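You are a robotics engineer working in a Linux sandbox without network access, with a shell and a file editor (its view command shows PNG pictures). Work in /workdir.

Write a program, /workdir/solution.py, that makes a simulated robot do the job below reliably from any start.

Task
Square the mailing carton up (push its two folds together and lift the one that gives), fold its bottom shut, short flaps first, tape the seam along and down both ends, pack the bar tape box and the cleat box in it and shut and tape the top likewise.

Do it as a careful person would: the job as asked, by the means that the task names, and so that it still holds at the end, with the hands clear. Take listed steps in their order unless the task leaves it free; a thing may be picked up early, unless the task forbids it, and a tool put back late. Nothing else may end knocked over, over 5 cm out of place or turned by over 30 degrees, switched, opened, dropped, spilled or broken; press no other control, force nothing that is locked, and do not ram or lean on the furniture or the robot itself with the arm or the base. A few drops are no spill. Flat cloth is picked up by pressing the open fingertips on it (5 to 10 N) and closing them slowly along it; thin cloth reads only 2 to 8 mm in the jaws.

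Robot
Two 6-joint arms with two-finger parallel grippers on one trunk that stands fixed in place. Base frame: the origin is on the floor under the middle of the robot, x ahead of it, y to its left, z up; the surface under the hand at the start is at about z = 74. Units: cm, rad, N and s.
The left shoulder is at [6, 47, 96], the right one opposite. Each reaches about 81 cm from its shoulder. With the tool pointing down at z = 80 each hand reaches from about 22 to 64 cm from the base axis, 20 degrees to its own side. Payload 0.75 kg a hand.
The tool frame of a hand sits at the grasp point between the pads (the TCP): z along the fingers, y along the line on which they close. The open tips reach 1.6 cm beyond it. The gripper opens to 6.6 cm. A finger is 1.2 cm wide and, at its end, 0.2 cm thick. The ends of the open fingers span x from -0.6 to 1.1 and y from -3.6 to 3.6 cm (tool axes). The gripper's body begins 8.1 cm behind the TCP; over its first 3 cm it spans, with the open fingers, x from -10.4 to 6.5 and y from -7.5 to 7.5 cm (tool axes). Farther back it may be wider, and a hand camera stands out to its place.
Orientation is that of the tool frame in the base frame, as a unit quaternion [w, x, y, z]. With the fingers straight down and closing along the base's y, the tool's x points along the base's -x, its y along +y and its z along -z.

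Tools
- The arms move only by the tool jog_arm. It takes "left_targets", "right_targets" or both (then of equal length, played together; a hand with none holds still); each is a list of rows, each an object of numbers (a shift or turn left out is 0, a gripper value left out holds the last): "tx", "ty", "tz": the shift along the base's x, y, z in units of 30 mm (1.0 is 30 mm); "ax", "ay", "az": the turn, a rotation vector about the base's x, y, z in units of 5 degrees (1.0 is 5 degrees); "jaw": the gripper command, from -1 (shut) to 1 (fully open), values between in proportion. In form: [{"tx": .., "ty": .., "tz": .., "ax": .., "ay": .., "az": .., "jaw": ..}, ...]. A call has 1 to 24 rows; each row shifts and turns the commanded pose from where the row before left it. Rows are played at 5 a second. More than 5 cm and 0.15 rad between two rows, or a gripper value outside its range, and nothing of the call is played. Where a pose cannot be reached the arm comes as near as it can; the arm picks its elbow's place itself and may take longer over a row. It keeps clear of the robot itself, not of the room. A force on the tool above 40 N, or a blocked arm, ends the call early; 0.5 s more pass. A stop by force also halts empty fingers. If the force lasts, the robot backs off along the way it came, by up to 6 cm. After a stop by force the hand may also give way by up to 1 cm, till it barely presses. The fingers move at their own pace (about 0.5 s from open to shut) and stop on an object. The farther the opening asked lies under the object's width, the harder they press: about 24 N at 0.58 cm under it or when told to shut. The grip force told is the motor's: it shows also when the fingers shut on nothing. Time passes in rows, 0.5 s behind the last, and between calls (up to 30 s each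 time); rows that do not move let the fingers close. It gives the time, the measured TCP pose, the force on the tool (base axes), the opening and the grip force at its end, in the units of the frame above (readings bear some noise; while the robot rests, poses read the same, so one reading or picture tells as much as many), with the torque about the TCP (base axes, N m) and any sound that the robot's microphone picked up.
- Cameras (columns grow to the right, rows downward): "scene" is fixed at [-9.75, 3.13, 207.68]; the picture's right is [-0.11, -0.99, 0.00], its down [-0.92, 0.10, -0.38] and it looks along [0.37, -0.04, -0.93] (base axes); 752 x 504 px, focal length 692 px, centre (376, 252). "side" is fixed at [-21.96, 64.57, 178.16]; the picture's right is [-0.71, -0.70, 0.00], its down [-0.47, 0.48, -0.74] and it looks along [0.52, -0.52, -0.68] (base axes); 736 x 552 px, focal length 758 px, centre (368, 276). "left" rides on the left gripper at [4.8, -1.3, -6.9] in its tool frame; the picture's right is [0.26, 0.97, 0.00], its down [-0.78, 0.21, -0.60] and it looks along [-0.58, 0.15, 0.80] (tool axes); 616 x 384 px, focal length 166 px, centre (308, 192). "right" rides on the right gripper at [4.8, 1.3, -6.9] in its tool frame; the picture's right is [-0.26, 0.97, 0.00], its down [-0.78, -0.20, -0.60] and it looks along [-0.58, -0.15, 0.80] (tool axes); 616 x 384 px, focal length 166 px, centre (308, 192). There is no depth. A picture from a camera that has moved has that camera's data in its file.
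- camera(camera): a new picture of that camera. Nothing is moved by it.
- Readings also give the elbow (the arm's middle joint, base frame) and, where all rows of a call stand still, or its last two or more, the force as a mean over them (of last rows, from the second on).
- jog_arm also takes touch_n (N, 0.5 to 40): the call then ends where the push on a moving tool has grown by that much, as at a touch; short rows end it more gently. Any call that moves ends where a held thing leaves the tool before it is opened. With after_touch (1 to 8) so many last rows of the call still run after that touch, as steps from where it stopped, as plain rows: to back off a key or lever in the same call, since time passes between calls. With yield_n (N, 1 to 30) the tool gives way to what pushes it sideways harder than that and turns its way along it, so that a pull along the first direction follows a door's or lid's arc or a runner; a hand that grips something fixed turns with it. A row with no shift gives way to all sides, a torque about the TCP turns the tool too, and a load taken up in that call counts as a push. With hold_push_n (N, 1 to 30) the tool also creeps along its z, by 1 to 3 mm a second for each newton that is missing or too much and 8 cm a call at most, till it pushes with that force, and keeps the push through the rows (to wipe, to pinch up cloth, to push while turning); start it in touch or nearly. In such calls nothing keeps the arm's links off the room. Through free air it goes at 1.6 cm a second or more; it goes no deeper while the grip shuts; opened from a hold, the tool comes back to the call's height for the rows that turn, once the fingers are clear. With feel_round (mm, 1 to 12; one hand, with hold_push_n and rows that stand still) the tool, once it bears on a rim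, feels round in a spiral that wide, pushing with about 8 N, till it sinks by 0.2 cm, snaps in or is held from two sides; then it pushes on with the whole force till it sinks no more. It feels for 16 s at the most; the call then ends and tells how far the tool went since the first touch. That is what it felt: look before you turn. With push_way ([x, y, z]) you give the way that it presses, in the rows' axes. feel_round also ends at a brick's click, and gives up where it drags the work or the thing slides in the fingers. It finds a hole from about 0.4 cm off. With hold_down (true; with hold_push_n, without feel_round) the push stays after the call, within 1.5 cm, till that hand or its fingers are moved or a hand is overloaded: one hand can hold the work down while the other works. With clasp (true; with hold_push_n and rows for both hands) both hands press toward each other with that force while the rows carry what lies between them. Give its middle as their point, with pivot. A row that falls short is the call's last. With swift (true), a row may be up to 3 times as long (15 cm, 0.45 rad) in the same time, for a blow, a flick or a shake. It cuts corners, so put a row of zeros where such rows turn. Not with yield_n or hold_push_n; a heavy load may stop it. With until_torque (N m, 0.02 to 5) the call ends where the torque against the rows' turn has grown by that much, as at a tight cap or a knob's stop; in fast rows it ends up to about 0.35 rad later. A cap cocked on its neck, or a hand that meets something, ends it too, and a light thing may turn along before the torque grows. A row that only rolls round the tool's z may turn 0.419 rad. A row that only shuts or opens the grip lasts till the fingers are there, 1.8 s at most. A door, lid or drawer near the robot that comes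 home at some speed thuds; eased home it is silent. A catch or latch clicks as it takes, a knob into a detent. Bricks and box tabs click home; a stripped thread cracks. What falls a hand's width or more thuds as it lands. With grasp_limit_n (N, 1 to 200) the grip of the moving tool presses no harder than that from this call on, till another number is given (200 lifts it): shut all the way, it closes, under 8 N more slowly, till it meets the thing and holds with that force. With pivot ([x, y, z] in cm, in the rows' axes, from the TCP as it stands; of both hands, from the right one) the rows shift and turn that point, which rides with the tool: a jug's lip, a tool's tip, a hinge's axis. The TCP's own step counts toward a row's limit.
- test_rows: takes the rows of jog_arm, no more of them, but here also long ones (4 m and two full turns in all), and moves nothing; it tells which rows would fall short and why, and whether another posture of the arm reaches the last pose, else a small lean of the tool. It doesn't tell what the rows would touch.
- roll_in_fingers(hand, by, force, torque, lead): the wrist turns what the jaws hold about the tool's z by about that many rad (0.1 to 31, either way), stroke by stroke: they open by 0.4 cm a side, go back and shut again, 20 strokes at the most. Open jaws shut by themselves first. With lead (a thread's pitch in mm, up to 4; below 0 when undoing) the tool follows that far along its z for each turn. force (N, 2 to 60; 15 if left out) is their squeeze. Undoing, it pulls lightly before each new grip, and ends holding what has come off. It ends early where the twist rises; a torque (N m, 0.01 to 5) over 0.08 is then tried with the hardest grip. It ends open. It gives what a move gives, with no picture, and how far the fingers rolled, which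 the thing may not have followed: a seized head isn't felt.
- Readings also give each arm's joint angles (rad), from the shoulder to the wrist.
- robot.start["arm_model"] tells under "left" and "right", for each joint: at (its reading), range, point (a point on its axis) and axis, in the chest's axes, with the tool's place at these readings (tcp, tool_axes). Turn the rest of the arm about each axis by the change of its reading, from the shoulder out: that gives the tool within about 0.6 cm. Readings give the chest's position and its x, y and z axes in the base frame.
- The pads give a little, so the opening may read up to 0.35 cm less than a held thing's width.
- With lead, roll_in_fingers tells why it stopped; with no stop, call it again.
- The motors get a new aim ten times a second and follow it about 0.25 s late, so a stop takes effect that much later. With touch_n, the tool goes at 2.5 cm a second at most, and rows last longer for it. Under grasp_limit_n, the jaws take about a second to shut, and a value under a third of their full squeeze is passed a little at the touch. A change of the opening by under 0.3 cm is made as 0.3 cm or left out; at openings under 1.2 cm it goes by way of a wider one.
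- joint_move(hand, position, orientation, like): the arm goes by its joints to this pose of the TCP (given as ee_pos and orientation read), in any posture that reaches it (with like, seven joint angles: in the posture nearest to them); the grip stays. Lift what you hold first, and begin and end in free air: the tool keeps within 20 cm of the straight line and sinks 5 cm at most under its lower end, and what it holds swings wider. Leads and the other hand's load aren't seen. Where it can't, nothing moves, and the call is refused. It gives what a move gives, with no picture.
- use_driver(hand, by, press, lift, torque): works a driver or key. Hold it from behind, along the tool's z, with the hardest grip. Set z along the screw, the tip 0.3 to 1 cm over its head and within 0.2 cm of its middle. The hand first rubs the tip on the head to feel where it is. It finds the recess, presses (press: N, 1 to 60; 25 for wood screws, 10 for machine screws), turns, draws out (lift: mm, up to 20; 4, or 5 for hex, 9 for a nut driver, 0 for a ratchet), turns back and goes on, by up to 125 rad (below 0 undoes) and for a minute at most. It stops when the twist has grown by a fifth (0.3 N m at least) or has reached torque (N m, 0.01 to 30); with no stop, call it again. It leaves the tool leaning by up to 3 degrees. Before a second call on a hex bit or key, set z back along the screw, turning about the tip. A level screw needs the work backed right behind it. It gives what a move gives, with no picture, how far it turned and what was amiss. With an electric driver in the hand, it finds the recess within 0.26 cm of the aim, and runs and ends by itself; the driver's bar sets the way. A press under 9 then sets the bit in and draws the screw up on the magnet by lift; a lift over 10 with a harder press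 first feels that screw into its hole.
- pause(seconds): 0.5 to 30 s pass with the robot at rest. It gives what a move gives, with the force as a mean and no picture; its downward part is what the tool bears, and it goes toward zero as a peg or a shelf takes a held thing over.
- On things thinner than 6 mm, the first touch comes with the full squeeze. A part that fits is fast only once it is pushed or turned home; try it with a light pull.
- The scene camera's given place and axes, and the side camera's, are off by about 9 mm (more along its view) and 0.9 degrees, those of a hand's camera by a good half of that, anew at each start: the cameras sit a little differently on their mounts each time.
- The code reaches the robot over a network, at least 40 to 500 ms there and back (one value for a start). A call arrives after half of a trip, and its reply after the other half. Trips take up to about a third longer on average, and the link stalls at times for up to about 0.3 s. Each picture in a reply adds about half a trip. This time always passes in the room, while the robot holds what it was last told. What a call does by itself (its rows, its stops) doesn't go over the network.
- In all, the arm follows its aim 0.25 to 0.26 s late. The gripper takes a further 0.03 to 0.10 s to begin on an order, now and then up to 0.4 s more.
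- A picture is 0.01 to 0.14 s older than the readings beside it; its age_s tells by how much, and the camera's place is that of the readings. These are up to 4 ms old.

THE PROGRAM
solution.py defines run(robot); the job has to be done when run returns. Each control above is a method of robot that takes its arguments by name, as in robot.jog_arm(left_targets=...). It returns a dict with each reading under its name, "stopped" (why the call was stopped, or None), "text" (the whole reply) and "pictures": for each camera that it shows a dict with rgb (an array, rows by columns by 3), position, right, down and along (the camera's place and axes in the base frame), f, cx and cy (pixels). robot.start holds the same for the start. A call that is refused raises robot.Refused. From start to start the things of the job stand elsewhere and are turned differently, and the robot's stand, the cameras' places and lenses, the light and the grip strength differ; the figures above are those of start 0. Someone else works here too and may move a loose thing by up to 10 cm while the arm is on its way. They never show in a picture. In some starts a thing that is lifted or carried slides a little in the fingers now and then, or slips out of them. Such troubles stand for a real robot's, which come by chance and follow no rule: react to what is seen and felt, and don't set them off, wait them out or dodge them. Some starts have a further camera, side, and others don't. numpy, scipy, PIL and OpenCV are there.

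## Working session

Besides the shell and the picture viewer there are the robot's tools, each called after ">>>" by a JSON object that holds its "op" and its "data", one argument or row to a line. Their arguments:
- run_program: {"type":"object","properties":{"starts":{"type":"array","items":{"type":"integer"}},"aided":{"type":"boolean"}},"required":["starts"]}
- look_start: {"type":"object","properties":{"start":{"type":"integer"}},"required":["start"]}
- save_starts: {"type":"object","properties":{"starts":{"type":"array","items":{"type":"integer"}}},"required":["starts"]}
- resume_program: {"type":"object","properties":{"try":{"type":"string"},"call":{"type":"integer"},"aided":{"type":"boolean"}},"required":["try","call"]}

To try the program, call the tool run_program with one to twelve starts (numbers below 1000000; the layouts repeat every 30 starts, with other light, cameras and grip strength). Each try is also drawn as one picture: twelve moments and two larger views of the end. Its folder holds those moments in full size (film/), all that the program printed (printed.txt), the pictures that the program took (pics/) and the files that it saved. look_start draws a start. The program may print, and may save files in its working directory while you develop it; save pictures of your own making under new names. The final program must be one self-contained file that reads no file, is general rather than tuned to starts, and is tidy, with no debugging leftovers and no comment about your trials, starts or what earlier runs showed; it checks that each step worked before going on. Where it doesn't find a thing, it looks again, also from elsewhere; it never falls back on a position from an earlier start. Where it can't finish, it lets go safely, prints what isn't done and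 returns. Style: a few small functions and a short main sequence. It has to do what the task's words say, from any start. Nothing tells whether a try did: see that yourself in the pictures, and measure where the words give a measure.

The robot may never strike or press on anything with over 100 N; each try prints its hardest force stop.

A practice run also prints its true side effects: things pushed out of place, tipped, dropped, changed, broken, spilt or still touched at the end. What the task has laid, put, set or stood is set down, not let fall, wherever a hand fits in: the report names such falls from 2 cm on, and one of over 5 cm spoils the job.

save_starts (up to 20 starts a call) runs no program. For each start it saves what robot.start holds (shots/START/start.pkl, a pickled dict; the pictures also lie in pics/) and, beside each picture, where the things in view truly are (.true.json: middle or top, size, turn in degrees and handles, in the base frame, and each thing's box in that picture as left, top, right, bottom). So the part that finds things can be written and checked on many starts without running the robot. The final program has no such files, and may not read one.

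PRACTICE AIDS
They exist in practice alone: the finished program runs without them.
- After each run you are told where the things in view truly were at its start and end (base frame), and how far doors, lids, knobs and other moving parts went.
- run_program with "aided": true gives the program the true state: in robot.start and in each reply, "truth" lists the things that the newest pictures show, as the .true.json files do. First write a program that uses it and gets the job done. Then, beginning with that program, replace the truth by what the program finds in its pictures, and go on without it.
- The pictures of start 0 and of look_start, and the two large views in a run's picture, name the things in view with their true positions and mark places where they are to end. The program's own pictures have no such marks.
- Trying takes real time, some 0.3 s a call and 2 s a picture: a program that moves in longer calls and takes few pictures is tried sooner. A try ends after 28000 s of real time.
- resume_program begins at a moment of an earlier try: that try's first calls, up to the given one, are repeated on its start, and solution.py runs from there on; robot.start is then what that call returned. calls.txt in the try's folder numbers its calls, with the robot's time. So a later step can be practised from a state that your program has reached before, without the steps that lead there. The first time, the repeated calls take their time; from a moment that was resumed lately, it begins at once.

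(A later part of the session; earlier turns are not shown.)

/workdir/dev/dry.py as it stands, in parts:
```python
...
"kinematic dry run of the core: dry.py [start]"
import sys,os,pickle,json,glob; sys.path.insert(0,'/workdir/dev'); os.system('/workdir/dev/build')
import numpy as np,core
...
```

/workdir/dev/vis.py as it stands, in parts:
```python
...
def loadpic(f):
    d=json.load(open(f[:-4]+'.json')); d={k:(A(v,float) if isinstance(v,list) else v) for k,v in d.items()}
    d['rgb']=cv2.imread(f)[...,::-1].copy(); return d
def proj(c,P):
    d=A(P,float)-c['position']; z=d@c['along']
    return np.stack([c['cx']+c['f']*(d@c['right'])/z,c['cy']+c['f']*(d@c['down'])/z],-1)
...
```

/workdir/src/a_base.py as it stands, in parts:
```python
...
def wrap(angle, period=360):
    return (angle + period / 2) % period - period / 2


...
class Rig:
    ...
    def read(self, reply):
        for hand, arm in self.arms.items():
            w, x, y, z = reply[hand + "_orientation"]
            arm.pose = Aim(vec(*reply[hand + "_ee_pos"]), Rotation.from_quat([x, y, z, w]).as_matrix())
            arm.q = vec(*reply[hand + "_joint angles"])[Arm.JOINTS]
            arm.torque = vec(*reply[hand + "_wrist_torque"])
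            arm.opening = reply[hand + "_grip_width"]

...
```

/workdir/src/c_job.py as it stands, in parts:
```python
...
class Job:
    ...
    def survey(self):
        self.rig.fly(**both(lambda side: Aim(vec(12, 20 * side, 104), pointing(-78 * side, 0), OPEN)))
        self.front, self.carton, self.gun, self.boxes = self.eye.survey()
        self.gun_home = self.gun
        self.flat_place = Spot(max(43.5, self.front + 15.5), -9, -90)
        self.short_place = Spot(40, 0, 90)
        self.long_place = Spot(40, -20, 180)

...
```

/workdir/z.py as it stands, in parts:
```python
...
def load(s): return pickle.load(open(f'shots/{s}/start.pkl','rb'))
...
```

>>> {"op": "resume_program", "data": {
  "try": "053_start1",
  "call": 28,
  "aided": true
}}

```text
start 1: the program ran to its end; ended at 128 s after 32 calls; force stops 0; side effects: none; picture: runs/054_start1/film.png
truly, at the start (base frame, cm): mailing carton middle [45.1, -15.7, 74.2], turned -55.0 degrees; bar tape box middle [57.0, 7.0, 76.5], turned -90.0 degrees; mailing carton inside top [41.4, -18.3, 81.3], turned -55.0 degrees; cleat box middle [42.5, 4.6, 75.5], turned -46.0 degrees; mailing carton back bottom flap middle [46.1, -32.2, 75.1], turned to 0.0 degrees (shut 90.0, open 0.0); mailing carton back wall middle [53.2, -27.2, 75.1], turned to 178.0 degrees (shut 90.0, open 0.0); mailing carton front bottom flap middle [38.0, -20.7, 74.2], turned to 0.0 degrees (shut 90.0, open 0.0); mailing carton left bottom flap middle [36.6, -18.0, 74.8], turned to 0.0 degrees (shut 90.0, open 0.0); mailing carton left wall middle [43.3, -13.3, 74.8], turned to 2.0 degrees (shut 90.0, open 0.0); mailing carton back top flap middle [60.2, -22.2, 75.1], turned to 0.0 degrees (shut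 90.0, open 0.0); red tape gun middle [53.7, -53.2, 76.9], turned 15.0 degrees; mailing carton front top flap middle [52.1, -10.8, 74.2], turned to 0.0 degrees (shut 90.0, open 0.0); mailing carton left top flap middle [50.1, -8.5, 74.8], turned to 0.0 degrees (shut 90.0, open 0.0)
truly, at the end (base frame, cm): mailing carton middle [43.7, -1.3, 74.2], turned -85.0 degrees; bar tape box middle [52.6, 27.1, 76.5], turned -89.0 degrees; mailing carton inside top [39.2, -1.7, 81.3], turned -85.0 degrees; cleat box middle [35.4, 27.0, 75.5], turned -89.0 degrees; mailing carton front bottom flap middle [35.1, -2.0, 74.2], turned to 0.0 degrees (shut 90.0, open 0.0); mailing carton left bottom flap middle [35.2, 1.0, 74.8], turned to 0.0 degrees (shut 90.0, open 0.0); mailing carton right bottom flap middle [36.9, -18.9, 74.4], turned to 0.0 degrees (shut 90.0, open 0.0); mailing carton back bottom flap middle [36.3, -16.0, 75.0], turned to 0.4 degrees (shut 90.0, open 0.0); mailing carton left wall middle [43.4, 1.7, 74.8], turned to 2.0 degrees (shut 90.0, open 0.0); mailing carton right wall middle [45.2, -18.2, 74.4], turned to 2.0 degrees (shut 90.0, open 0.0); mailing carton back wall middle [44.9, -15.2, 75.1], turned to 178.0 degrees (shut 90.0, open 0.0); mailing carton left top flap middle [51.6, 2.5, 74.8], turned to 0.4 degrees (shut 90.0, open 0.0); mailing carton front top flap middle [52.3, -0.5, 74.2], turned to 0.0 degrees (shut 90.0, open 0.0); mailing carton back top flap middle [53.5, -14.4, 75.1], turned to 0.0 degrees (shut 90.0, open 0.0); red tape gun middle [53.7, -53.2, 76.9], turned 15.0 degrees
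truly, parts that move: mailing carton back bottom flap turns from 90 (shut) to 0 (open) degrees: 0 at the start, 0 to 0.5 on the way, 0.4 at the end; mailing carton back wall turns from 90 (shut) to 0 (open) degrees: 178 at the start, 178 to 178 on the way, 178 at the end; mailing carton front bottom flap turns from 90 (shut) to 0 (open) degrees: 0 at the start, 0 to 0 on the way, 0 at the end; mailing carton left bottom flap turns from 90 (shut) to 0 (open) degrees: 0 at the start, 0 to 0 on the way, 0 at the end; mailing carton left wall turns from 90 (shut) to 0 (open) degrees: 2 at the start, 2 to 2 on the way, 2 at the end; mailing carton back top flap turns from 90 (shut) to 0 (open) degrees: 0 at the start, 0 to 0 on the way, 0 at the end; mailing carton front top flap turns from 90 (shut) to 0 (open) degrees: 0 at the start, 0 to 0 on the way, 0 at the end; mailing carton left top flap turns from 90 (shut) to 0 (open) degrees: 0 at the start, 0 to 0.4 on the way, 0.4 at the end
```

```bash
cd /workdir; d=$(dev/last); cat $d/log.txt; grep -A60 loosen $d/moves.txt | head -60
```

```text
== square 28 t 53.0 real 0
  see 29 flat (49.1, -21.4, -55.0) box [45.1, -15.7, 74.2] yaw -55 tilt 0 wall 2.0 b:0,?,0,0 t:0,-0,0,0
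  see 34 flat (39.1, -5.3, -37.0) box [33.5, -1.1, 74.2] yaw -37 tilt 0 wall 2.0 b:0,?,0,0 t:0,-0,0,0
  see 38 flat (39.0, -4.2, -80.0) box [37.8, 2.7, 74.2] yaw -80 tilt 0 wall 2.0 b:0,?,0,0 t:0,-0,0,0
  see 42 flat (39.1, -4.2, -90.0) box [39.1, 2.8, 74.2] yaw -90 tilt 0 wall 2.0 b:0,?,0,0 t:0,-0,0,0
  see 46 flat (44.3, -8.3, -85.0) box [43.7, -1.3, 74.2] yaw -85 tilt 0 wall 2.0 b:0,?,0,0 t:0,-0,0,0
TROUBLE square the hand finds nothing where it feels [('square_up', 487), ('loosen', 439), ('touch', 293)]
#47 loosen:437 L [31.3 -1.7 80.4] d[ 0.   0.7 -0.8] F[ 1. -2.  2.] T[0.1  0.02 0.05] w6.6 R [ 34.9 -27.3  81.2] d[-0.2 -0.2  0. ] F[-2. -2.  3.] T[0.07 0.13 0.03] w6.6
#48 loosen:438 L [31.3 -2.4 79.4] d[ 0.   0.  -0.1] F[-1. 11.  3.] T[-0.01  0.14 -0.1 ] w6.6 R [ 35.2 -27.2  79.5] d[ 0.1 -0.1 -0. ] F[-4. -1.  4.] T[0.05 0.15 0.01] w6.6
#49 loosen:439 L [31.3 -2.4 79. ] d[-0.  -0.1 -0. ] F[-1.  7.  4.] T[0.1  0.06 0.08] w6.6
#50 loosen:439 L [31.3 -2.5 78.8] d[ 0.  -0.1  0. ] F[-2.  8.  3.] T[0.1  0.05 0.06] w6.6
#51 loosen:439 L [31.3 -2.5 78.5] d[ 0. -0.  0.] F[-1.  7.  2.] T[0.13 0.04 0.1 ] w6.6
#52 loosen:439 L [31.3 -2.5 78.2] d[ 0.  -0.   0.1] F[-1.  6.  4.] T[0.13 0.03 0.1 ] w6.6
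#53 loosen:439 L [31.3 -2.4 77.8] d[-0.   0.  -0.1] F[-2. 10.  4.] T[0.08 0.02 0.08] w6.6
#54 loosen:439 L [31.3 -2.4 77.6] d[-0.  0.  0.] F[-2.  8.  4.] T[0.13 0.04 0.05] w6.6
#55 loosen:439 L [31.3 -2.4 77.2] d[-0.   0.1 -0. ] F[-1.  8.  4.] T[0.14 0.04 0.03] w6.6
#56 loosen:439 L [31.3 -2.4 76.9] d[-0.   0.  -0.1] F[-2. 10.  4.] T[0.1  0.01 0.05] w6.6
#57 loosen:439 L [31.3 -2.4 76.6] d[-0.  0. -0.] F[-2.  9.  3.] T[0.11 0.01 0.06] w6.6
#58 loosen:439 L [31.2 -2.5 76.4] d[-0.  -0.   0.1] F[-0.  5.  3.] T[0.11 0.06 0.03] w6.6
#59 loosen:439 L [31.2 -2.4 76. ] d[-0.1  0.  -0. ] F[-2.  9.  5.] T[0.11 0.02 0.04] w6.6
#60 loosen:439 L [31.2 -2.4 75.8] d[-0.  0. -0.] F[-2. 10.  4.] T[0.1  0.06 0.03] w6.6
```

```bash
cd /workdir; cat > /tmp/o.py <<'E'
import sys; sys.path.insert(0,'/workdir/dev')
from vis import *
F={}
for s in range(30):
    c=loadpic(f'/workdir/shots/{s}/pics/000_scene.png')
    T=json.load(open(f'/workdir/shots/{s}/pics/000_scene.true.json'))['things']
    X,Y=np.meshgrid(np.arange(5,45,0.25),np.arange(-50,30,1.)); uv=proj(c,np.dstack([X,Y,X*0+74])).astype('f4')-.5
    im=cv2.remap(c['rgb'],uv[...,0],uv[...,1],1).astype(float); b=im[...,2]; w=np.percentile(b[:,-40:],85)
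    m=b>0.6*w; e=[X[0,np.argmax(r)] for r in m if r.any()]
    F[s]=float(np.percentile(e,25))
print(F)
s=open('/workdir/dev/wrap.py').read(); import re
open('/workdir/dev/wrap.py','w').write(re.sub(r'FRONT=\{.*\}','FRONT='+repr(F),s))
E
python3 /tmp/o.py; sed -i 's/self.front + 15.5/self.front + 18.5/' src/c_job.py; dev/prep from=053:square to=tape1; sed -i 's/^    go=.from. not in cfg/    if "x" in cfg: exec(cfg["x"])\n&/' dev/wrap.py; dev/prep from=053:square to=tape1 "x=job.flat_place=Spot(49,-9,-90)"
```

```text
{0: 25.75, 1: 30.5, 2: 25.25, 3: 23.125, 4: 24.75, 5: 27.4375, 6: 26.75, 7: 23.75, 8: 21.0, 9: 26.5, 10: 30.75, 11: 30.0, 12: 6.6875, 13: 30.0, 14: 16.5, 15: 21.0, 16: 28.25, 17: 25.25, 18: 28.5, 19: 31.25, 20: 31.5, 21: 16.5, 22: 23.0, 23: 26.0, 24: 24.0, 25: 29.75, 26: 24.25, 27: 26.5, 28: 24.75, 29: 29.5}
resume 053_start1 call 28
resume 053_start1 call 28
```

>>> {"op": "resume_program", "data": {
  "try": "053_start1",
  "call": 28,
  "aided": true
}}

```text
start 1: the program ran to its end; ended at 201 s after 61 calls; force stops 0; side effects: mail carton right is still touched; picture: runs/055_start1/film.png
truly, at the start (base frame, cm): mailing carton middle [45.1, -15.7, 74.2], turned -55.0 degrees; bar tape box middle [57.0, 7.0, 76.5], turned -90.0 degrees; mailing carton inside top [41.4, -18.3, 81.3], turned -55.0 degrees; cleat box middle [42.5, 4.6, 75.5], turned -46.0 degrees; mailing carton back bottom flap middle [46.1, -32.2, 75.1], turned to 0.0 degrees (shut 90.0, open 0.0); mailing carton back wall middle [53.2, -27.2, 75.1], turned to 178.0 degrees (shut 90.0, open 0.0); mailing carton front bottom flap middle [38.0, -20.7, 74.2], turned to 0.0 degrees (shut 90.0, open 0.0); mailing carton left bottom flap middle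 [36.6, -18.0, 74.8], turned to 0.0 degrees (shut 90.0, open 0.0); mailing carton left wall middle [43.3, -13.3, 74.8], turned to 2.0 degrees (shut 90.0, open 0.0); mailing carton back top flap middle [60.2, -22.2, 75.1], turned to 0.0 degrees (shut 90.0, open 0.0); red tape gun middle [53.7, -53.2, 76.9], turned 15.0 degrees; mailing carton front top flap middle [52.1, -10.8, 74.2], turned to 0.0 degrees (shut 90.0, open 0.0); mailing carton left top flap middle [50.1, -8.5, 74.8], turned to 0.0 degrees (shut 90.0, open 0.0)
truly, at the end (base frame, cm): mailing carton middle [39.3, -50.8, 86.8], turned -95.0 degrees; bar tape box middle [52.6, 27.1, 76.5], turned -89.0 degrees; mailing carton inside top [32.1, -46.4, 87.9], turned -95.0 degrees; cleat box middle [35.4, 27.0, 75.5], turned -89.0 degrees; mailing carton right wall middle [35.9, -48.0, 99.7], turned to 77.5 degrees (shut 90.0, open 0.0); mailing carton back wall middle [33.1, -39.4, 93.0], turned to 102.5 degrees (shut 90.0, open 0.0); mailing carton right bottom flap middle [28.5, -51.4, 98.4], turned to 1.3 degrees (shut 90.0, open 0.0); mailing carton back bottom flap middle [25.3, -43.0, 91.8], turned to -1.2 degrees (shut 90.0, open 0.0); mailing carton right top flap middle [43.3, -44.5, 100.9], turned to 0.0 degrees (shut 90.0, open 0.0); mailing carton back top flap middle [40.8, -35.8, 94.3], turned to 0.0 degrees (shut 90.0, open 0.0); mailing carton front bottom flap middle [31.5, -54.3, 85.6], turned to 0.9 degrees (shut 90.0, open 0.0); mailing carton front top flap middle [47.0, -47.1, 88.0], turned to 1.3 degrees (shut 90.0, open 0.0); mailing carton left wall middle [36.4, -42.2, 80.1], turned to 77.5 degrees (shut 90.0, open 0.0); mailing carton left bottom flap middle [29.0, -45.7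, 79.0], turned to 0.4 degrees (shut 90.0, open 0.0); mailing carton left top flap middle [43.8, -38.8, 81.3], turned to -0.0 degrees (shut 90.0, open 0.0); red tape gun middle [53.7, -53.2, 76.9], turned 15.0 degrees
truly, parts that move: mailing carton back bottom flap turns from 90 (shut) to 0 (open) degrees: 0 at the start, -1.3 to 0 on the way, -1.2 at the end; mailing carton back wall turns from 90 (shut) to 0 (open) degrees: 178 at the start, 45 to 178 on the way, 102.5 at the end; mailing carton front bottom flap turns from 90 (shut) to 0 (open) degrees: 0 at the start, -1 to 0.9 on the way, 0.9 at the end; mailing carton left bottom flap turns from 90 (shut) to 0 (open) degrees: 0 at the start, 0 to 0.4 on the way, 0.4 at the end; mailing carton left wall turns from 90 (shut) to 0 (open) degrees: 2 at the start, 2 to 135 on the way, 77.5 at the end; mailing carton back top flap turns from 90 (shut) to 0 (open) degrees: 0 at the start, 0 to 0 on the way, 0 at the end; mailing carton front top flap turns from 90 (shut) to 0 (open) degrees: 0 at the start, 0 to 2 on the way, 1.3 at the end; mailing carton left top flap turns from 90 (shut) to 0 (open) degrees: 0 at the start, 0 to 0 on the way, -0 at the end
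```

```bash
cd /workdir; d=$(dev/last); cat $d/log.txt; grep -A60 loosen $d/moves.txt | head -50 | cut -c1-190
```

```text
== square 28 t 53.0 real 0
  see 29 flat (49.1, -21.4, -55.0) box [45.1, -15.7, 74.2] yaw -55 tilt 0 wall 2.0 b:0,?,0,0 t:0,-0,0,0
  see 34 flat (40.6, -5.4, -56.0) box [36.7, 0.4, 74.2] yaw -56 tilt 0 wall 2.0 b:0,?,0,0 t:0,-0,0,0
  see 38 flat (39.3, -4.1, -91.0) box [39.4, 2.9, 74.2] yaw -91 tilt 0 wall 2.0 b:0,?,0,0 t:0,-0,0,0
  see 42 flat (47.7, -8.0, -83.0) box [46.8, -1.1, 74.2] yaw -83 tilt 0 wall 2.0 b:0,?,0,0 t:0,-0,0,0
  see 46 flat (48.2, -8.9, -84.0) box [47.5, -1.9, 74.2] yaw -84 tilt 0 wall 2.0 b:0,?,0,0 t:0,-0,0,0
  see 89 lying ((39.3, -50.7, -95.0), 77.5) box [39.3, -50.7, 86.8] yaw -95 tilt 76 wall 77.5 b:0,1,1,-1 t:-0,0,1,0
== stand 89 t 200.9 real 154
TROUBLE stand a way is out of the arm's reach [('stand_up', 498), ('fly', 277), ('logged', 75), ('move', 241), ('rows', 183), ('require', 32)]
#47 loosen:437 L [35.1 -2.7 80.4] d[-0.1  0.5 -0.8] F[ 1. -2.  3.] T[0.1  0.04 0.02] w6.6 R [ 39.2 -28.   80.9] d[-0.2 -0.2 -0.3] F[-1. -1.  4.] T[0.02 0.13 0.07] w6.6
#48 loosen:438 L [35.2 -3.2 79.3] d[ 0.1  0.1 -0.1] F[-2. 11.  3.] T[-0.04  0.02 -0.08] w6.6 R [ 39.3 -27.8  79.5] d[-0.  0. -0.] F[-5. -1.  3.] T[0.08 0.13 0.  ] w6.6
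#49 loosen:439 L [35.2 -3.1 79. ] d[ 0.1  0.1 -0.1] F[-3. 10.  4.] T[0.13 0.01 0.07] w6.6
#50 loosen:439 L [35.2 -3.2 78.7] d[-0.  -0.1  0. ] F[-2.  9.  4.] T[0.13 0.05 0.07] w6.6
#51 loosen:439 L [35.2 -3.3 78.5] d[ 0.  -0.2  0.1] F[-1.  6.  4.] T[0.09 0.04 0.08] w6.6
#52 loosen:439 L [35.2 -3.2 78.2] d[-0.  -0.1  0.1] F[-1.  7.  4.] T[0.06 0.08 0.05] w6.6
#53 loosen:439 L [35.2 -3.3 78.1] d[-0.  -0.1  0.3] F[-4. 12.  7.] T[ 0.13  0.22 -0.11] w6.56
#54 loosen:439 L [35.1 -3.3 78.1] d[-0.  -0.2  0.6] F[-4. 14. 11.] T[ 0.18  0.32 -0.17] w6.56
#55 loosen:440 R [ 39.4 -27.8  79.1] d[0.  0.1 0. ] F[-2. -1.  4.] T[0.04 0.18 0.05] w6.6
#56 loosen:440 R [ 39.3 -27.8  78.8] d[-0.1  0.  -0. ] F[-4. -1.  4.] T[0.07 0.13 0.03] w6.6
#57 loosen:440 R [ 39.3 -27.8  78.6] d[-0.1  0.   0. ] F[-5. -1.  4.] T[0.03 0.14 0.05] w6.6
#58 loosen:440 R [ 39.2 -27.8  78.2] d[-0.2  0.   0. ] F[-4. -0.  5.] T[0.01 0.13 0.07] w6.6
#59 loosen:440 R [ 39.2 -27.8  77.9] d[-0.1  0.  -0.1] F[-5. -1.  4.] T[0.08 0.12 0.03] w6.6
#60 loosen:440 R [ 39.3 -27.8  77.8] d[-0.1  0.   0.2] F[-8. -4.  8.] T[-0.27  0.15 -0.1 ] w6.56
#61 loosen:440 R [ 39.3 -27.8  77.8] d[-0.1 -0.   0.4] F[-8. -4. 14.] T[-0.42  0.18 -0.1 ] w6.5
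#62 loosen:440 R [ 39.3 -27.8  77.7] d[-0.1 -0.1  0.7] F[-11.  -7.  20.] T[-0.67  0.23 -0.17] w6.44
#63 loosen:441 L [35.  -3.1 79. ] d[-0.2  0.1 -0.6] F[  4. -13.  -5.] T[0.04 0.03 0.05] w6.6
#64 loosen:445 L [35.4 -3.4 79.3] d[ 0.1 -0.2  0.5] F[-3. 11.  3.] T[-0.04  0.08  0.15] w6.6
#65 loosen:445 L [35.5 -3.5 78.9] d[ 0.  -0.3  0.5] F[-4.  8.  3.] T[0.09 0.04 0.07] w6.6
#66 loosen:445 L [35.8 -3.4 78.9] d[ 0.1 -0.3  0.7] F[-4.  8.  2.] T[0.05 0.05 0.1 ] w6.6
#67 loosen:445 L [36.1 -3.3 78.6] d[ 0.1 -0.2  0.5] F[-4. 10.  4.] T[0.07 0.07 0.13] w6.6
#68 loosen:445 L [36.4 -3.3 78.6] d[ 0.1 -0.2  0.4] F[-4. 11.  4.] T[-0.03  0.03  0.15] w6.6
#69 loosen:445 L [36.8 -3.2 78.6] d[ 0.1 -0.1  0.4] F[-3. 10.  2.] T[-0.05  0.06  0.16] w6.6
#70 loosen:445 L [37.2 -3.1 78.7] d[ 0.  -0.1  0.4] F[-5. 10.  3.] T[-0.04  0.03  0.13] w6.6
#71 loosen:445 L [37.4 -3.2 78.7] d[-0.1 -0.3  0.4] F[-4. 12.  3.] T[-0.01  0.02  0.14] w6.6
#72 loosen:446 L [37.8 -3.5 78.4] d[-0.  -0.6  1.4] F[-4.  9. 10.] T[0.2  0.27 0.04] w6.56
#73 loosen:448 R [ 38.9 -23.6  82.4] d[ 0.1 -0.6 -0.5] F[ 4. -1. -8.] T[-0.06 -0.19 -0.07] w6.6
#75 loosen:450 R [ 39.3 -27.9  79.2] d[-0.1 -0.  -0. ] F[ 3.  1. -2.] T[-0.1   0.01 -0.21] w6.6
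#76 loosen:451 L [36.4  1.4 92. ] d[ 0.2 -0.6  0.3] F[  3. -11.  -2.] T[-0.1  -0.06 -0.02] w6.6 R [ 39.4 -28.9  87.6] d[-0.  -0.1 -0.1] F[-0.  2. -5.] T[-0.04 -0.16 -0.06] w6.6
#77 push_folds:463 L [45.9 10.3 80.1] d[-0.3  0.1  0.5] F[ 1. -0.  3.] T[ 0.04  0.07 -0.04] w6.6 R [ 50.2 -28.7  80. ] d[-0.1 -0.2 -0.2] F[-6. -3.  2.] T[0.04 0.05 0.07] w6.6
#78 push_folds:464 L [46.3 10.4 75.4] d[0.  0.2 0.4] F[-8.  8. 10.] T[ 0.13 -0.14  0.16] w6.56 R [ 50.1 -28.5  76.3] d[-0.2  0.   0. ] F[-1.  1.  3.] T[-0.07  0.02 -0.08] w6.6
#79 push_folds:465 R [ 50.3 -24.5  82.8] d[ 0.7 -1.9 -0.6] F[ 1. -6. -3.] T[0.12 0.02 0.3 ] w6.6
#80 push_folds:466 R [ 50.  -15.   88.8] d[ 1.2 -1.4  1.1] F[-10. -13.  10.] T[0.18 0.43 0.4 ] w6.6
#81 push_folds:467 R [ 50.  -25.6  89. ] d[-0.   0.2 -0.5] F[ 1.  1. -4.] T[ 0.   -0.09 -0.07] w6.6
#82 overbend_walls:477 R [ 49.6 -20.8  89.1] d[ 0.1  0.1 -0.5] F[10.  5. -2.] T[-0.07  0.09 -0.01] w6.6
#83 overbend_walls:478 R [ 50.6 -10.8  90.9] d[ 2.3 -1.6  3.5] F[ -6. -11.  22.] T[-0.83  0.18  0.08] w6.56
#84 overbend_walls:479 L [44.6 26.  84.2] d[ 0.  -0.1  0.1] F[ 7. -2. -5.] T[-0.04 -0.01  0.18] w6.6
#85 overbend_walls:480 R [49.3  1.5 87.2] d[ 2.3 -0.7  4.7] F[-12. -17.  24.] T[-0.71  0.12  0.  ] w6.56
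#87 overbend_walls:482 R [ 48.9 -15.   92.8] d[ 0.   0.  -0.1] F[10.  7. -2.] T[ 0.04 -0.15 -0.11] w6.6
#88 square_up:490 L [ 30.3  39.7 103.8] d[ 0.3 -0.3  0.8] F[6. 0. 2.] T[-0.05 -0.06 -0.09] w6.6 R [ 30.1 -40.1 104.1] d[ 0.1 -0.1  1.1] F[5. 2. 1.] T[ 0.11  0.   -0.09] w6.6
#89 stand_up:498 R [ 30.1 -40.1 104.1] d[0. 0. 0.] F[5. 2. 1.] T[ 0.11  0.   -0.09] w6.6
```

```bash
cd /workdir; d=$(dev/last); echo $d; ls $d/film; grep -h "" runs/031_start0/log.txt | cut -c1-170 | head -24
```

```text
/workdir/runs/055_start1
00_48s.png
01_62s.png
02_69s.png
03_84s.png
04_94s.png
05_106s.png
06_117s.png
07_131s.png
08_146s.png
09_169s.png
10_196s.png
11_201s.png
   box  [44.9, -4.5, 74.2] -91.0 0 wall [45.8, 45.8]  bottom:l0,r1,f0,b-1 top:l0,r-0,f0,b0 in [40.4, -4.4, 81.3]
 #92 t206.8 r p[ 44.47 -22.03  84.89] d[-0.12  0.06  0.22] dr[0.01 0.04 0.19] F[ 2.2 -0.8  3. ] T[-0.06  0.09  0.02] w6.61 g0.1  
 #93 t208.9 r p[ 44.61 -18.62  86.43] d[-0.05 -0.25  0.01] dr[-0.44 -0.02  0.53] F[-8.3 -5.8  0.9] T[ 0.08 -0.07  0.05] w6.61 g0.1  
   box 60 [44.9, -4.5, 74.2] -91.0 0 wall [57.7, 57.7]  bottom:l0,r1,f0,b-1 top:l0,r-0,f0,b0 in [40.4, -4.4, 81.4]
 #95 t211.3 r p[ 45.29 -15.73  88.02] d[ 0.57 -0.74  0.2 ] dr[-0.44 -0.25 -0.1 ] F[-8.3 -8.5  3.1] T[ 0.38 -0.16  0.14] w6.61 g0.1  
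   box 75 [45.1, -4.6, 74.3] -90.0 0 wall [72.8, 72.8]  bottom:l0,r1,f0,b-1 top:l0,r-0,f0,b0 in [40.4, -4.4, 81.4]
 #97 t213.5 r p[ 45.51 -12.01  88.45] d[ 0.74 -0.15  1.06] dr[ 0.59 -1.09 -0.03] F[-5.3 -7.3  8.4] T[ 0.06 -0.04  0.01] w6.61 g0.3  
   box 88 [45.3, -4.7, 74.2] -89.0 0 wall [92.7, 92.7]  bottom:l0,r1,f0,b-1 top:l0,r-0,f1,b0 in [40.4, -4.4, 81.4]
call 99
   box  [45.3, -4.7, 74.2] -89.0 0 wall [93.0, 93.0]  bottom:l0,r1,f0,b-1 top:l0,r-0,f1,b0 in [40.4, -4.4, 81.4]
 #102 t219.0 r p[45.46 -9.12 87.94] d[ 0.64 -0.18  0.56] dr[ 0.14 -0.9   0.24] F[-6.8 -6.7  5. ] T[ 0.08 -0.09  0.02] w6.61 g0.1  
   box 100 [45.3, -4.6, 74.2] -89.0 0 wall [106.8, 106.8]  bottom:l0,r1,f0,b-1 top:l0,r-0,f1,b0 in [40.4, -4.4, 81.4]
 #104 t221.4 r p[45.14 -5.61 86.76] d[ 0.26 -0.16 -0.03] dr[-0.33 -0.23  0.37] F[-8.2 -8.   2.1] T[ 0.03 -0.06  0.  ] w6.61 g0.0  
   box 115 [45.1, -3.5, 74.2] -90.0 0 wall [119.6, 119.6]  bottom:l0,r1,f0,b-1 top:l0,r-0,f1,b0 in [40.4, -4.4, 81.4]
 #106 t223.8 r p[45.28 -2.63 85.15] d[ 0.34 -0.26 -0.17] dr[-0.57 -0.13  0.51] F[-9.6 -9.2  2.1] T[ 0.07 -0.03 -0.01] w6.61 g0.0  
   box 130 [45.2, -2.3, 74.2] -89.0 0 wall [132.0, 132.0]  bottom:l0,r1,f0,b-1 top:l0,r-0,f1,b0 in [40.8, -2.4, 81.3]
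call 108
   box rel [44.9, -1.9, 74.2] -90.0 0 wall [81.2, 81.2]  bottom:l0,r1,f0,b-1 top:l0,r-0,f1,b0 in [40.4, -1.9, 81.3]
call 111
```

View /workdir/runs/055_start1/film.png

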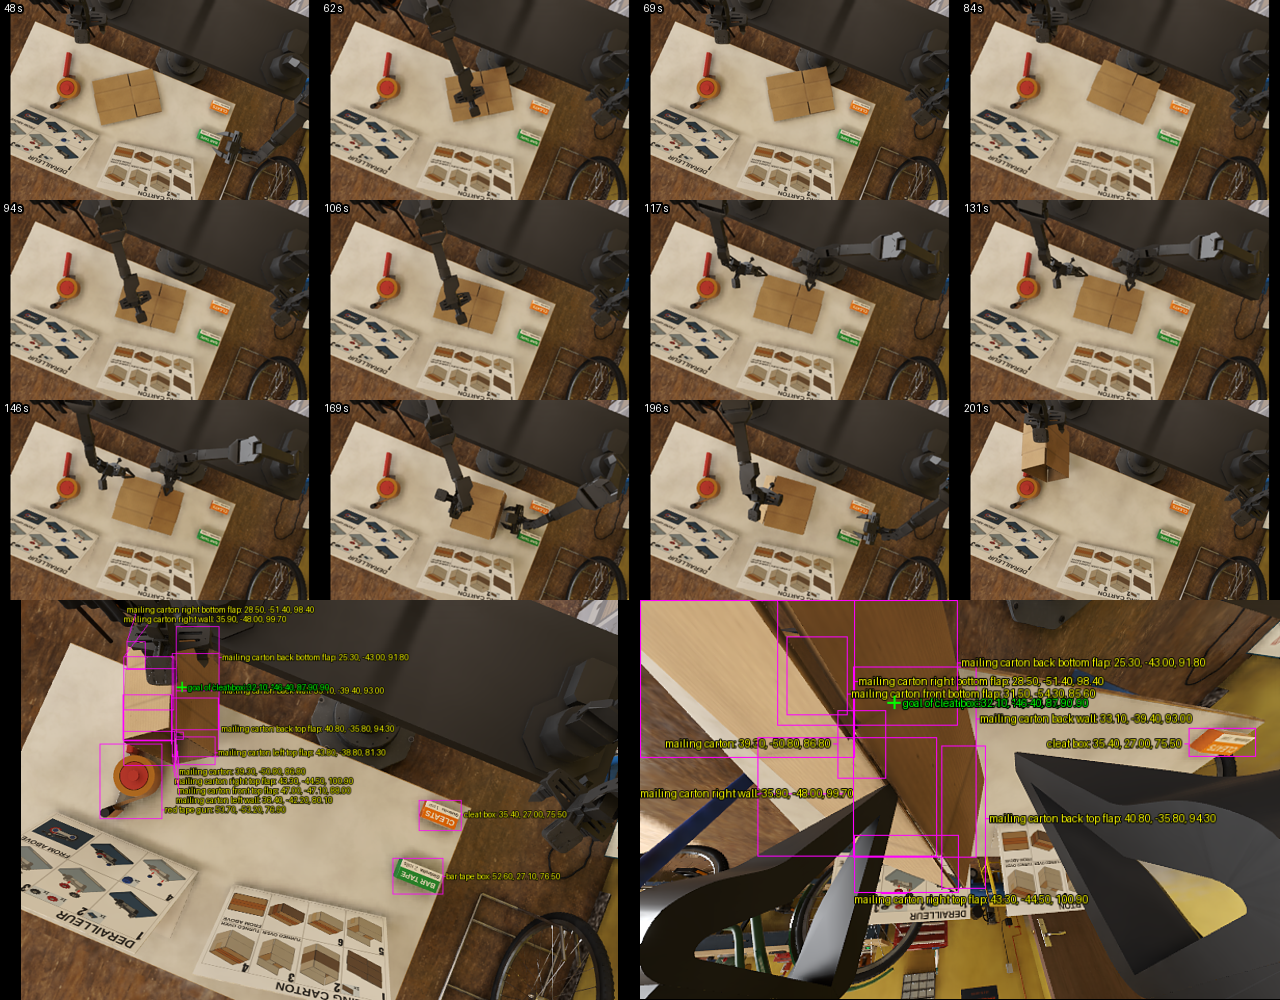

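```bash
cd /workdir; cat src/a_base.py
```

```text
"""Squares a flat mailing carton up, tapes its bottom, packs two boxes and tapes its top.

Units are cm, N and degrees, in the robot's base frame. In a carton's own frame x runs
along the seam, y across it and z up from the table.
"""
from typing import NamedTuple

import cv2
import numpy as np
from scipy.optimize import minimize
from scipy.spatial.transform import Rotation

TABLE = 74.0
LENGTH, WIDTH, DEPTH, BOARD = 20.0, 14.0, 10.1, 0.35
LONG_FLAP, SHORT_FLAP = 7.0, 6.6
RIM = {"bottom": 17.15, "top": 10.35}       # height of the walls' upper edge with that end up
BOXES = {"bar tape box": (11.0, 5.2, 5.0), "cleat box": (9.5, 4.8, 3.0)}
ROLLER = np.array([14.15, -5.05, 0.0])      # in the gun's frame: x to the nose, z across it
HANDLE = np.array([-5.5, -1.73, 0.0])
GUN_MIDDLE = 2.9                            # height of that frame while the gun lies
OPEN, SHUT, FINGERTIP = 6.6, 0.0, 1.6
SIDES = {"left": 1, "right": -1}
X, Y, Z = np.eye(3)


class Trouble(Exception):
    """A step did not go as it should."""


def require(condition, complaint):
    if not condition:
        raise Trouble(complaint)


# ---------------------------------------------------------------- geometry

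def vec(*numbers):
    return np.array(numbers, float)


def sin(degrees):
    return np.sin(np.radians(degrees))


def cos(degrees):
    return np.cos(np.radians(degrees))


def wrap(angle, period=360):
    return (angle + period / 2) % period - period / 2


def exp(rotation_vector):
    return Rotation.from_rotvec(rotation_vector).as_matrix()


def log(rotation):
    return Rotation.from_matrix(rotation).as_rotvec()


def turn(axis, degrees):
    return exp(axis * np.radians(degrees))


def pointing(heading, tilt, roll=0):
    """Tool axes whose fingers lean from straight down by tilt towards the heading."""
    return turn(Z, heading) @ turn(Y, -tilt) @ np.diag([-1.0, 1.0, -1.0]) @ turn(Z, roll)


class Spot(NamedTuple):
    """Where a thing stands on the table."""
    x: float
    y: float
    yaw: float

    def at(self, x=0.0, y=0.0, z=0.0):
        return vec(self.x, self.y, TABLE) + self.way(x, y, z)

    def way(self, x=0.0, y=0.0, z=0.0):
        return turn(Z, self.yaw) @ vec(x, y, z)

    def moved(self, x=0.0, y=0.0):
        return Spot(*self.at(x, y)[:2], self.yaw)

    def towards(self, other, share):
        return Spot(*(vec(*self) + share * (vec(*other) - vec(*self))))

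    def near(self, other, distance, angle):
        return np.hypot(self.x - other.x, self.y - other.y) < distance and abs(wrap(self.yaw - other.yaw)) < angle


class Aim(NamedTuple):
    """A tool pose, with the jaws' opening and the force that the hand is to put on the work."""
    p: np.ndarray
    R: np.ndarray
    jaws: float = None
    push: np.ndarray = np.zeros(3)

    def by(self, shift):
        return self._replace(p=self.p + shift)


def tips(point, R, jaws=None, push=np.zeros(3), x=0.0, y=0.0):
    """The aim that brings the fingers' end, or a place x, y on it, to the point."""
    return Aim(point - R @ vec(x, y, FINGERTIP), R, jaws, push)


# ---------------------------------------------------------------- moving

class Arm:
    """One arm's kinematics, and the lead that its soft, sticking joints need."""
    JOINTS = [0, 1, 3, 4, 5, 6]
    STIFFNESS = vec(68, 200, 300, 26, 75, 22) * 100      # N cm / rad
    STICTION = vec(4.5, 9.5, 6.5, 3, 1.5, 1.5) / 1000     # rad

    def __init__(self, model, chest):
        self.rest, self.limits, points, axes = (np.array(model[key], float)[self.JOINTS]
                                                for key in ("at", "range", "point", "axis"))
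        self.points = points + chest
        self.axes = axes / np.linalg.norm(axes, axis=1, keepdims=True)
        self.tool = vec(*model["tcp"]) + chest
        self.tool_axes = Rotation.from_matrix(np.transpose(model["tool_axes"])).as_matrix()

    def forward(self, q):
        """Tool position, tool axes and Jacobian at the joint angles q."""
        R, shift, points, axes = np.eye(3), np.zeros(3), [], []
        for point, axis, joint in zip(self.points, self.axes, exp(self.axes * (q - self.rest)[:, None])):
            points.append(R @ point + shift)
            axes.append(R @ axis)
            shift, R = shift + R @ (point - joint @ point), R @ joint
        p = R @ self.tool + shift
        return p, R @ self.tool_axes, np.vstack([np.cross(axes, p - points).T, np.transpose(axes)])

    def inverse(self, aim, q):
        """Joint angles for the aim, sought from q on, and how far they leave the tool off it."""
        weights = vec(1, 1, 1, 20, 20, 20)
        for _ in range(50):
            p, R, J = self.forward(q)
            error, J = weights * np.r_[aim.p - p, log(aim.R @ R.T)], weights[:, None] * J
            if np.linalg.norm(error) < 0.02:
                break
            step = np.linalg.solve(J.T @ J + np.eye(6), J.T @ error)
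            q = np.clip(q + step * min(1, 0.3 / np.abs(step).max()), *self.limits.T)
        return q, np.linalg.norm(error)

    def posture(self, aim, q):
        """The joint angles for the aim that are the handiest to get to from q."""
        found = []
        for wrist in [q[3:]] + [(0, bend, roll) for bend in (1.2, -0.6) for roll in (-2, 0, 2)]:
            goal, error = self.inverse(aim, np.r_[q[:3], wrist])
            if error < 0.1:
                if np.abs(goal - q).max() < 0.7:
                    return goal
                found.append(goal)
        require(found, "a place is out of the arm's reach")
        return min(found, key=lambda g: np.abs(g - q)[3:] @ (1.5, 1, 0.5) + 3 * (g[4] * q[4] < 0) + abs(g[3]))

    def stretch(self, aim):
        """The distance from the shoulder to the wrist at this aim."""
        return np.linalg.norm(aim.p - 20 * aim.R[:, 2] - self.points[1])

    def lead(self, aim, q, slip):
        """How far the command has to be ahead of the tool, as a shift and a rotation vector."""
        J = self.forward(q)[2]
        return J @ (self.STICTION * slip + J[:3].T @ aim.push / self.STIFFNESS)

    def reset(self):
        """Takes note that the command has been set to the measured pose."""
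        self.aim = self.command = self.pose
        self.slip, self.bias = np.zeros(6), np.zeros(6)

    def anchor(self):
        """Makes the measured pose the aim, so that the next move makes up for what it is off."""
        self.aim = self.aim._replace(p=self.pose.p, R=self.pose.R, jaws=None)
        gap = np.r_[self.command.p - self.aim.p, log(self.command.R @ self.aim.R.T)]
        self.bias = gap - self.lead(self.aim, self.q, self.slip)

    def rows(self, aims):
        """One row of jog_arm for each aim, each with the state that it leaves."""
        q, slip, last = self.inverse(self.aim, self.q)[0], self.slip, self.command
        for aim in aims:
            goal, error = self.inverse(aim, q)
            require(error < 0.6, "a way is out of the arm's reach")
            q, slip = goal, np.clip(slip + (goal - q) / 0.002, -1, 1)
            lead = self.lead(aim, q, slip) + self.bias
            command = Aim(aim.p + lead[:3], exp(lead[3:]) @ aim.R)
            numbers = np.r_[(command.p - last.p) / 3, np.degrees(log(command.R @ last.R.T)) / 5]
            row = dict(zip(("tx", "ty", "tz", "ax", "ay", "az"), numbers.tolist()))
            if aim.jaws is not None:
                row["jaw"] = float(2 * aim.jaws / OPEN - 1)
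            last = command
            yield row, (aim, command, slip)


def between(start, goal, share):
    return Aim(start.p + share * (goal.p - start.p), exp(share * log(goal.R @ start.R.T)) @ start.R,
               goal.jaws, start.push + share * (goal.push - start.push))


def rows_needed(start, goal, step, swing):
    shift = np.linalg.norm(goal.p - start.p) / step + np.linalg.norm(goal.push - start.push) / 3
    return int(max(1, shift + 0.99, np.linalg.norm(log(goal.R @ start.R.T)) / np.radians(swing) + 0.99))


def listed(aims):
    return aims if isinstance(aims, list) else [aims]


class Rig:
    """Both arms, moved along straight lines between aims."""

    def __init__(self, robot):
        self.robot = robot
        chest = vec(*robot.start["chest position"])
        self.arms = {hand: Arm(robot.start["arm_model"][hand], chest) for hand in SIDES}
        self.left, self.right = self.arms["left"], self.arms["right"]
        self.read(robot.start)
        for arm in self.arms.values():
            arm.reset()

    def read(self, reply):
        for hand, arm in self.arms.items():
            w, x, y, z = reply[hand + "_orientation"]
            arm.pose = Aim(vec(*reply[hand + "_ee_pos"]), Rotation.from_quat([x, y, z, w]).as_matrix())
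            arm.q = vec(*reply[hand + "_joint angles"])[Arm.JOINTS]
            arm.torque = vec(*reply[hand + "_wrist_torque"])
            arm.opening = reply[hand + "_grip_width"]

    def wait(self, seconds):
        self.read(self.robot.pause(seconds=seconds))

    def move(self, step=3.0, swing=6.0, rest=0, limit=None, **ways):
        """Takes the named hands through their aims together, by at most step and swing a row."""
        ways = {hand: [self.arms[hand].aim] + listed(aims) for hand, aims in ways.items()}
        paths = {hand: [] for hand in ways}
        for i in range(1, max(map(len, ways.values()))):
            legs = {hand: (way + way[-1:] * i)[i - 1:i + 1] for hand, way in ways.items()}
            count = max(rows_needed(*leg, step, swing) for leg in legs.values())
            for hand, leg in legs.items():
                paths[hand] += [between(*leg, (k + 1) / count) for k in range(count)]
        plans = {hand: list(self.arms[hand].rows(path + path[-1:] * rest)) for hand, path in paths.items()}
        options = {} if limit is None else {"grasp_limit_n": limit}
        while all(plans.values()):
            self.play({hand: plan[:24] for hand, plan in plans.items()}, options)
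            plans = {hand: plan[24:] for hand, plan in plans.items()}

    def play(self, plans, options):
        targets = {hand + "_targets": [row for row, _ in plan] for hand, plan in plans.items()}
        try:
            reply = self.robot.jog_arm(**targets, **options)
        except self.robot.Refused as refusal:
            raise Trouble(f"a move was refused: {refusal}")
        self.read(reply)
        for hand, plan in plans.items():
            arm = self.arms[hand]
            arm.aim, arm.command, arm.slip = plan[-1][1]
        if reply["stopped"]:
            for arm in self.arms.values():
                arm.reset()
            raise Trouble("an arm ran into something")

    def fly(self, step=3.5, swing=6.5, **ways):
        """A move through free air, in which the wrists turn the way round that their joints allow."""
        paths = {hand: [] for hand in ways}
        for hand, aims in ways.items():
            arm = self.arms[hand]
            last, q = arm.aim, arm.q
            for aim in listed(aims):
                goal = arm.posture(aim, q)
                for share in (0.25, 0.5, 0.75):
                    point = between(last, aim, share)
                    if np.abs(goal - q).max() > 0.7:
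                        point = point._replace(R=arm.forward(q + share * (goal - q))[1])
                    paths[hand].append(point)
                paths[hand].append(aim)
                last, q = aim, goal
        self.move(step, swing, **paths)
        for hand in ways:
            self.arms[hand].anchor()

    def shift(self, hand, by, step=2.0):
        self.move(step, **{hand: self.arms[hand].aim.by(by)._replace(jaws=None, push=np.zeros(3))})

    def touch(self, hand, way, reach):
        """Feels forward in short steps till the tool lags behind its aim, and tells where it then is."""
        arm = self.arms[hand]
        self.shift(hand, 0.4 * way)
        arm.anchor()
        for _ in range(int(reach / 0.3)):
            self.shift(hand, 0.3 * way)
            if (arm.aim.p - arm.pose.p) @ way > 0.45:
                return arm.pose.p
        raise Trouble("the hand finds nothing where it feels")

    def grip(self, hand, jaws, limit=200):
        self.move(rest=4, limit=limit, **{hand: self.arms[hand].aim._replace(jaws=jaws)})
        return self.arms[hand].opening

    def stand_back(self, hands=tuple(SIDES)):
        """Takes the hands up and aside, out of the scene camera's view of the work."""
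        ways = {}
        for hand in hands:
            aim, side = self.arms[hand].aim, SIDES[hand]
            ways[hand] = [Aim(aim.p + vec(0, 3 * side, np.clip(102 - aim.p[2], 0, 14)), aim.R),
                          Aim(vec(30, 40 * side, 103), pointing(-25 * side, 10))]
        self.fly(**ways)
```

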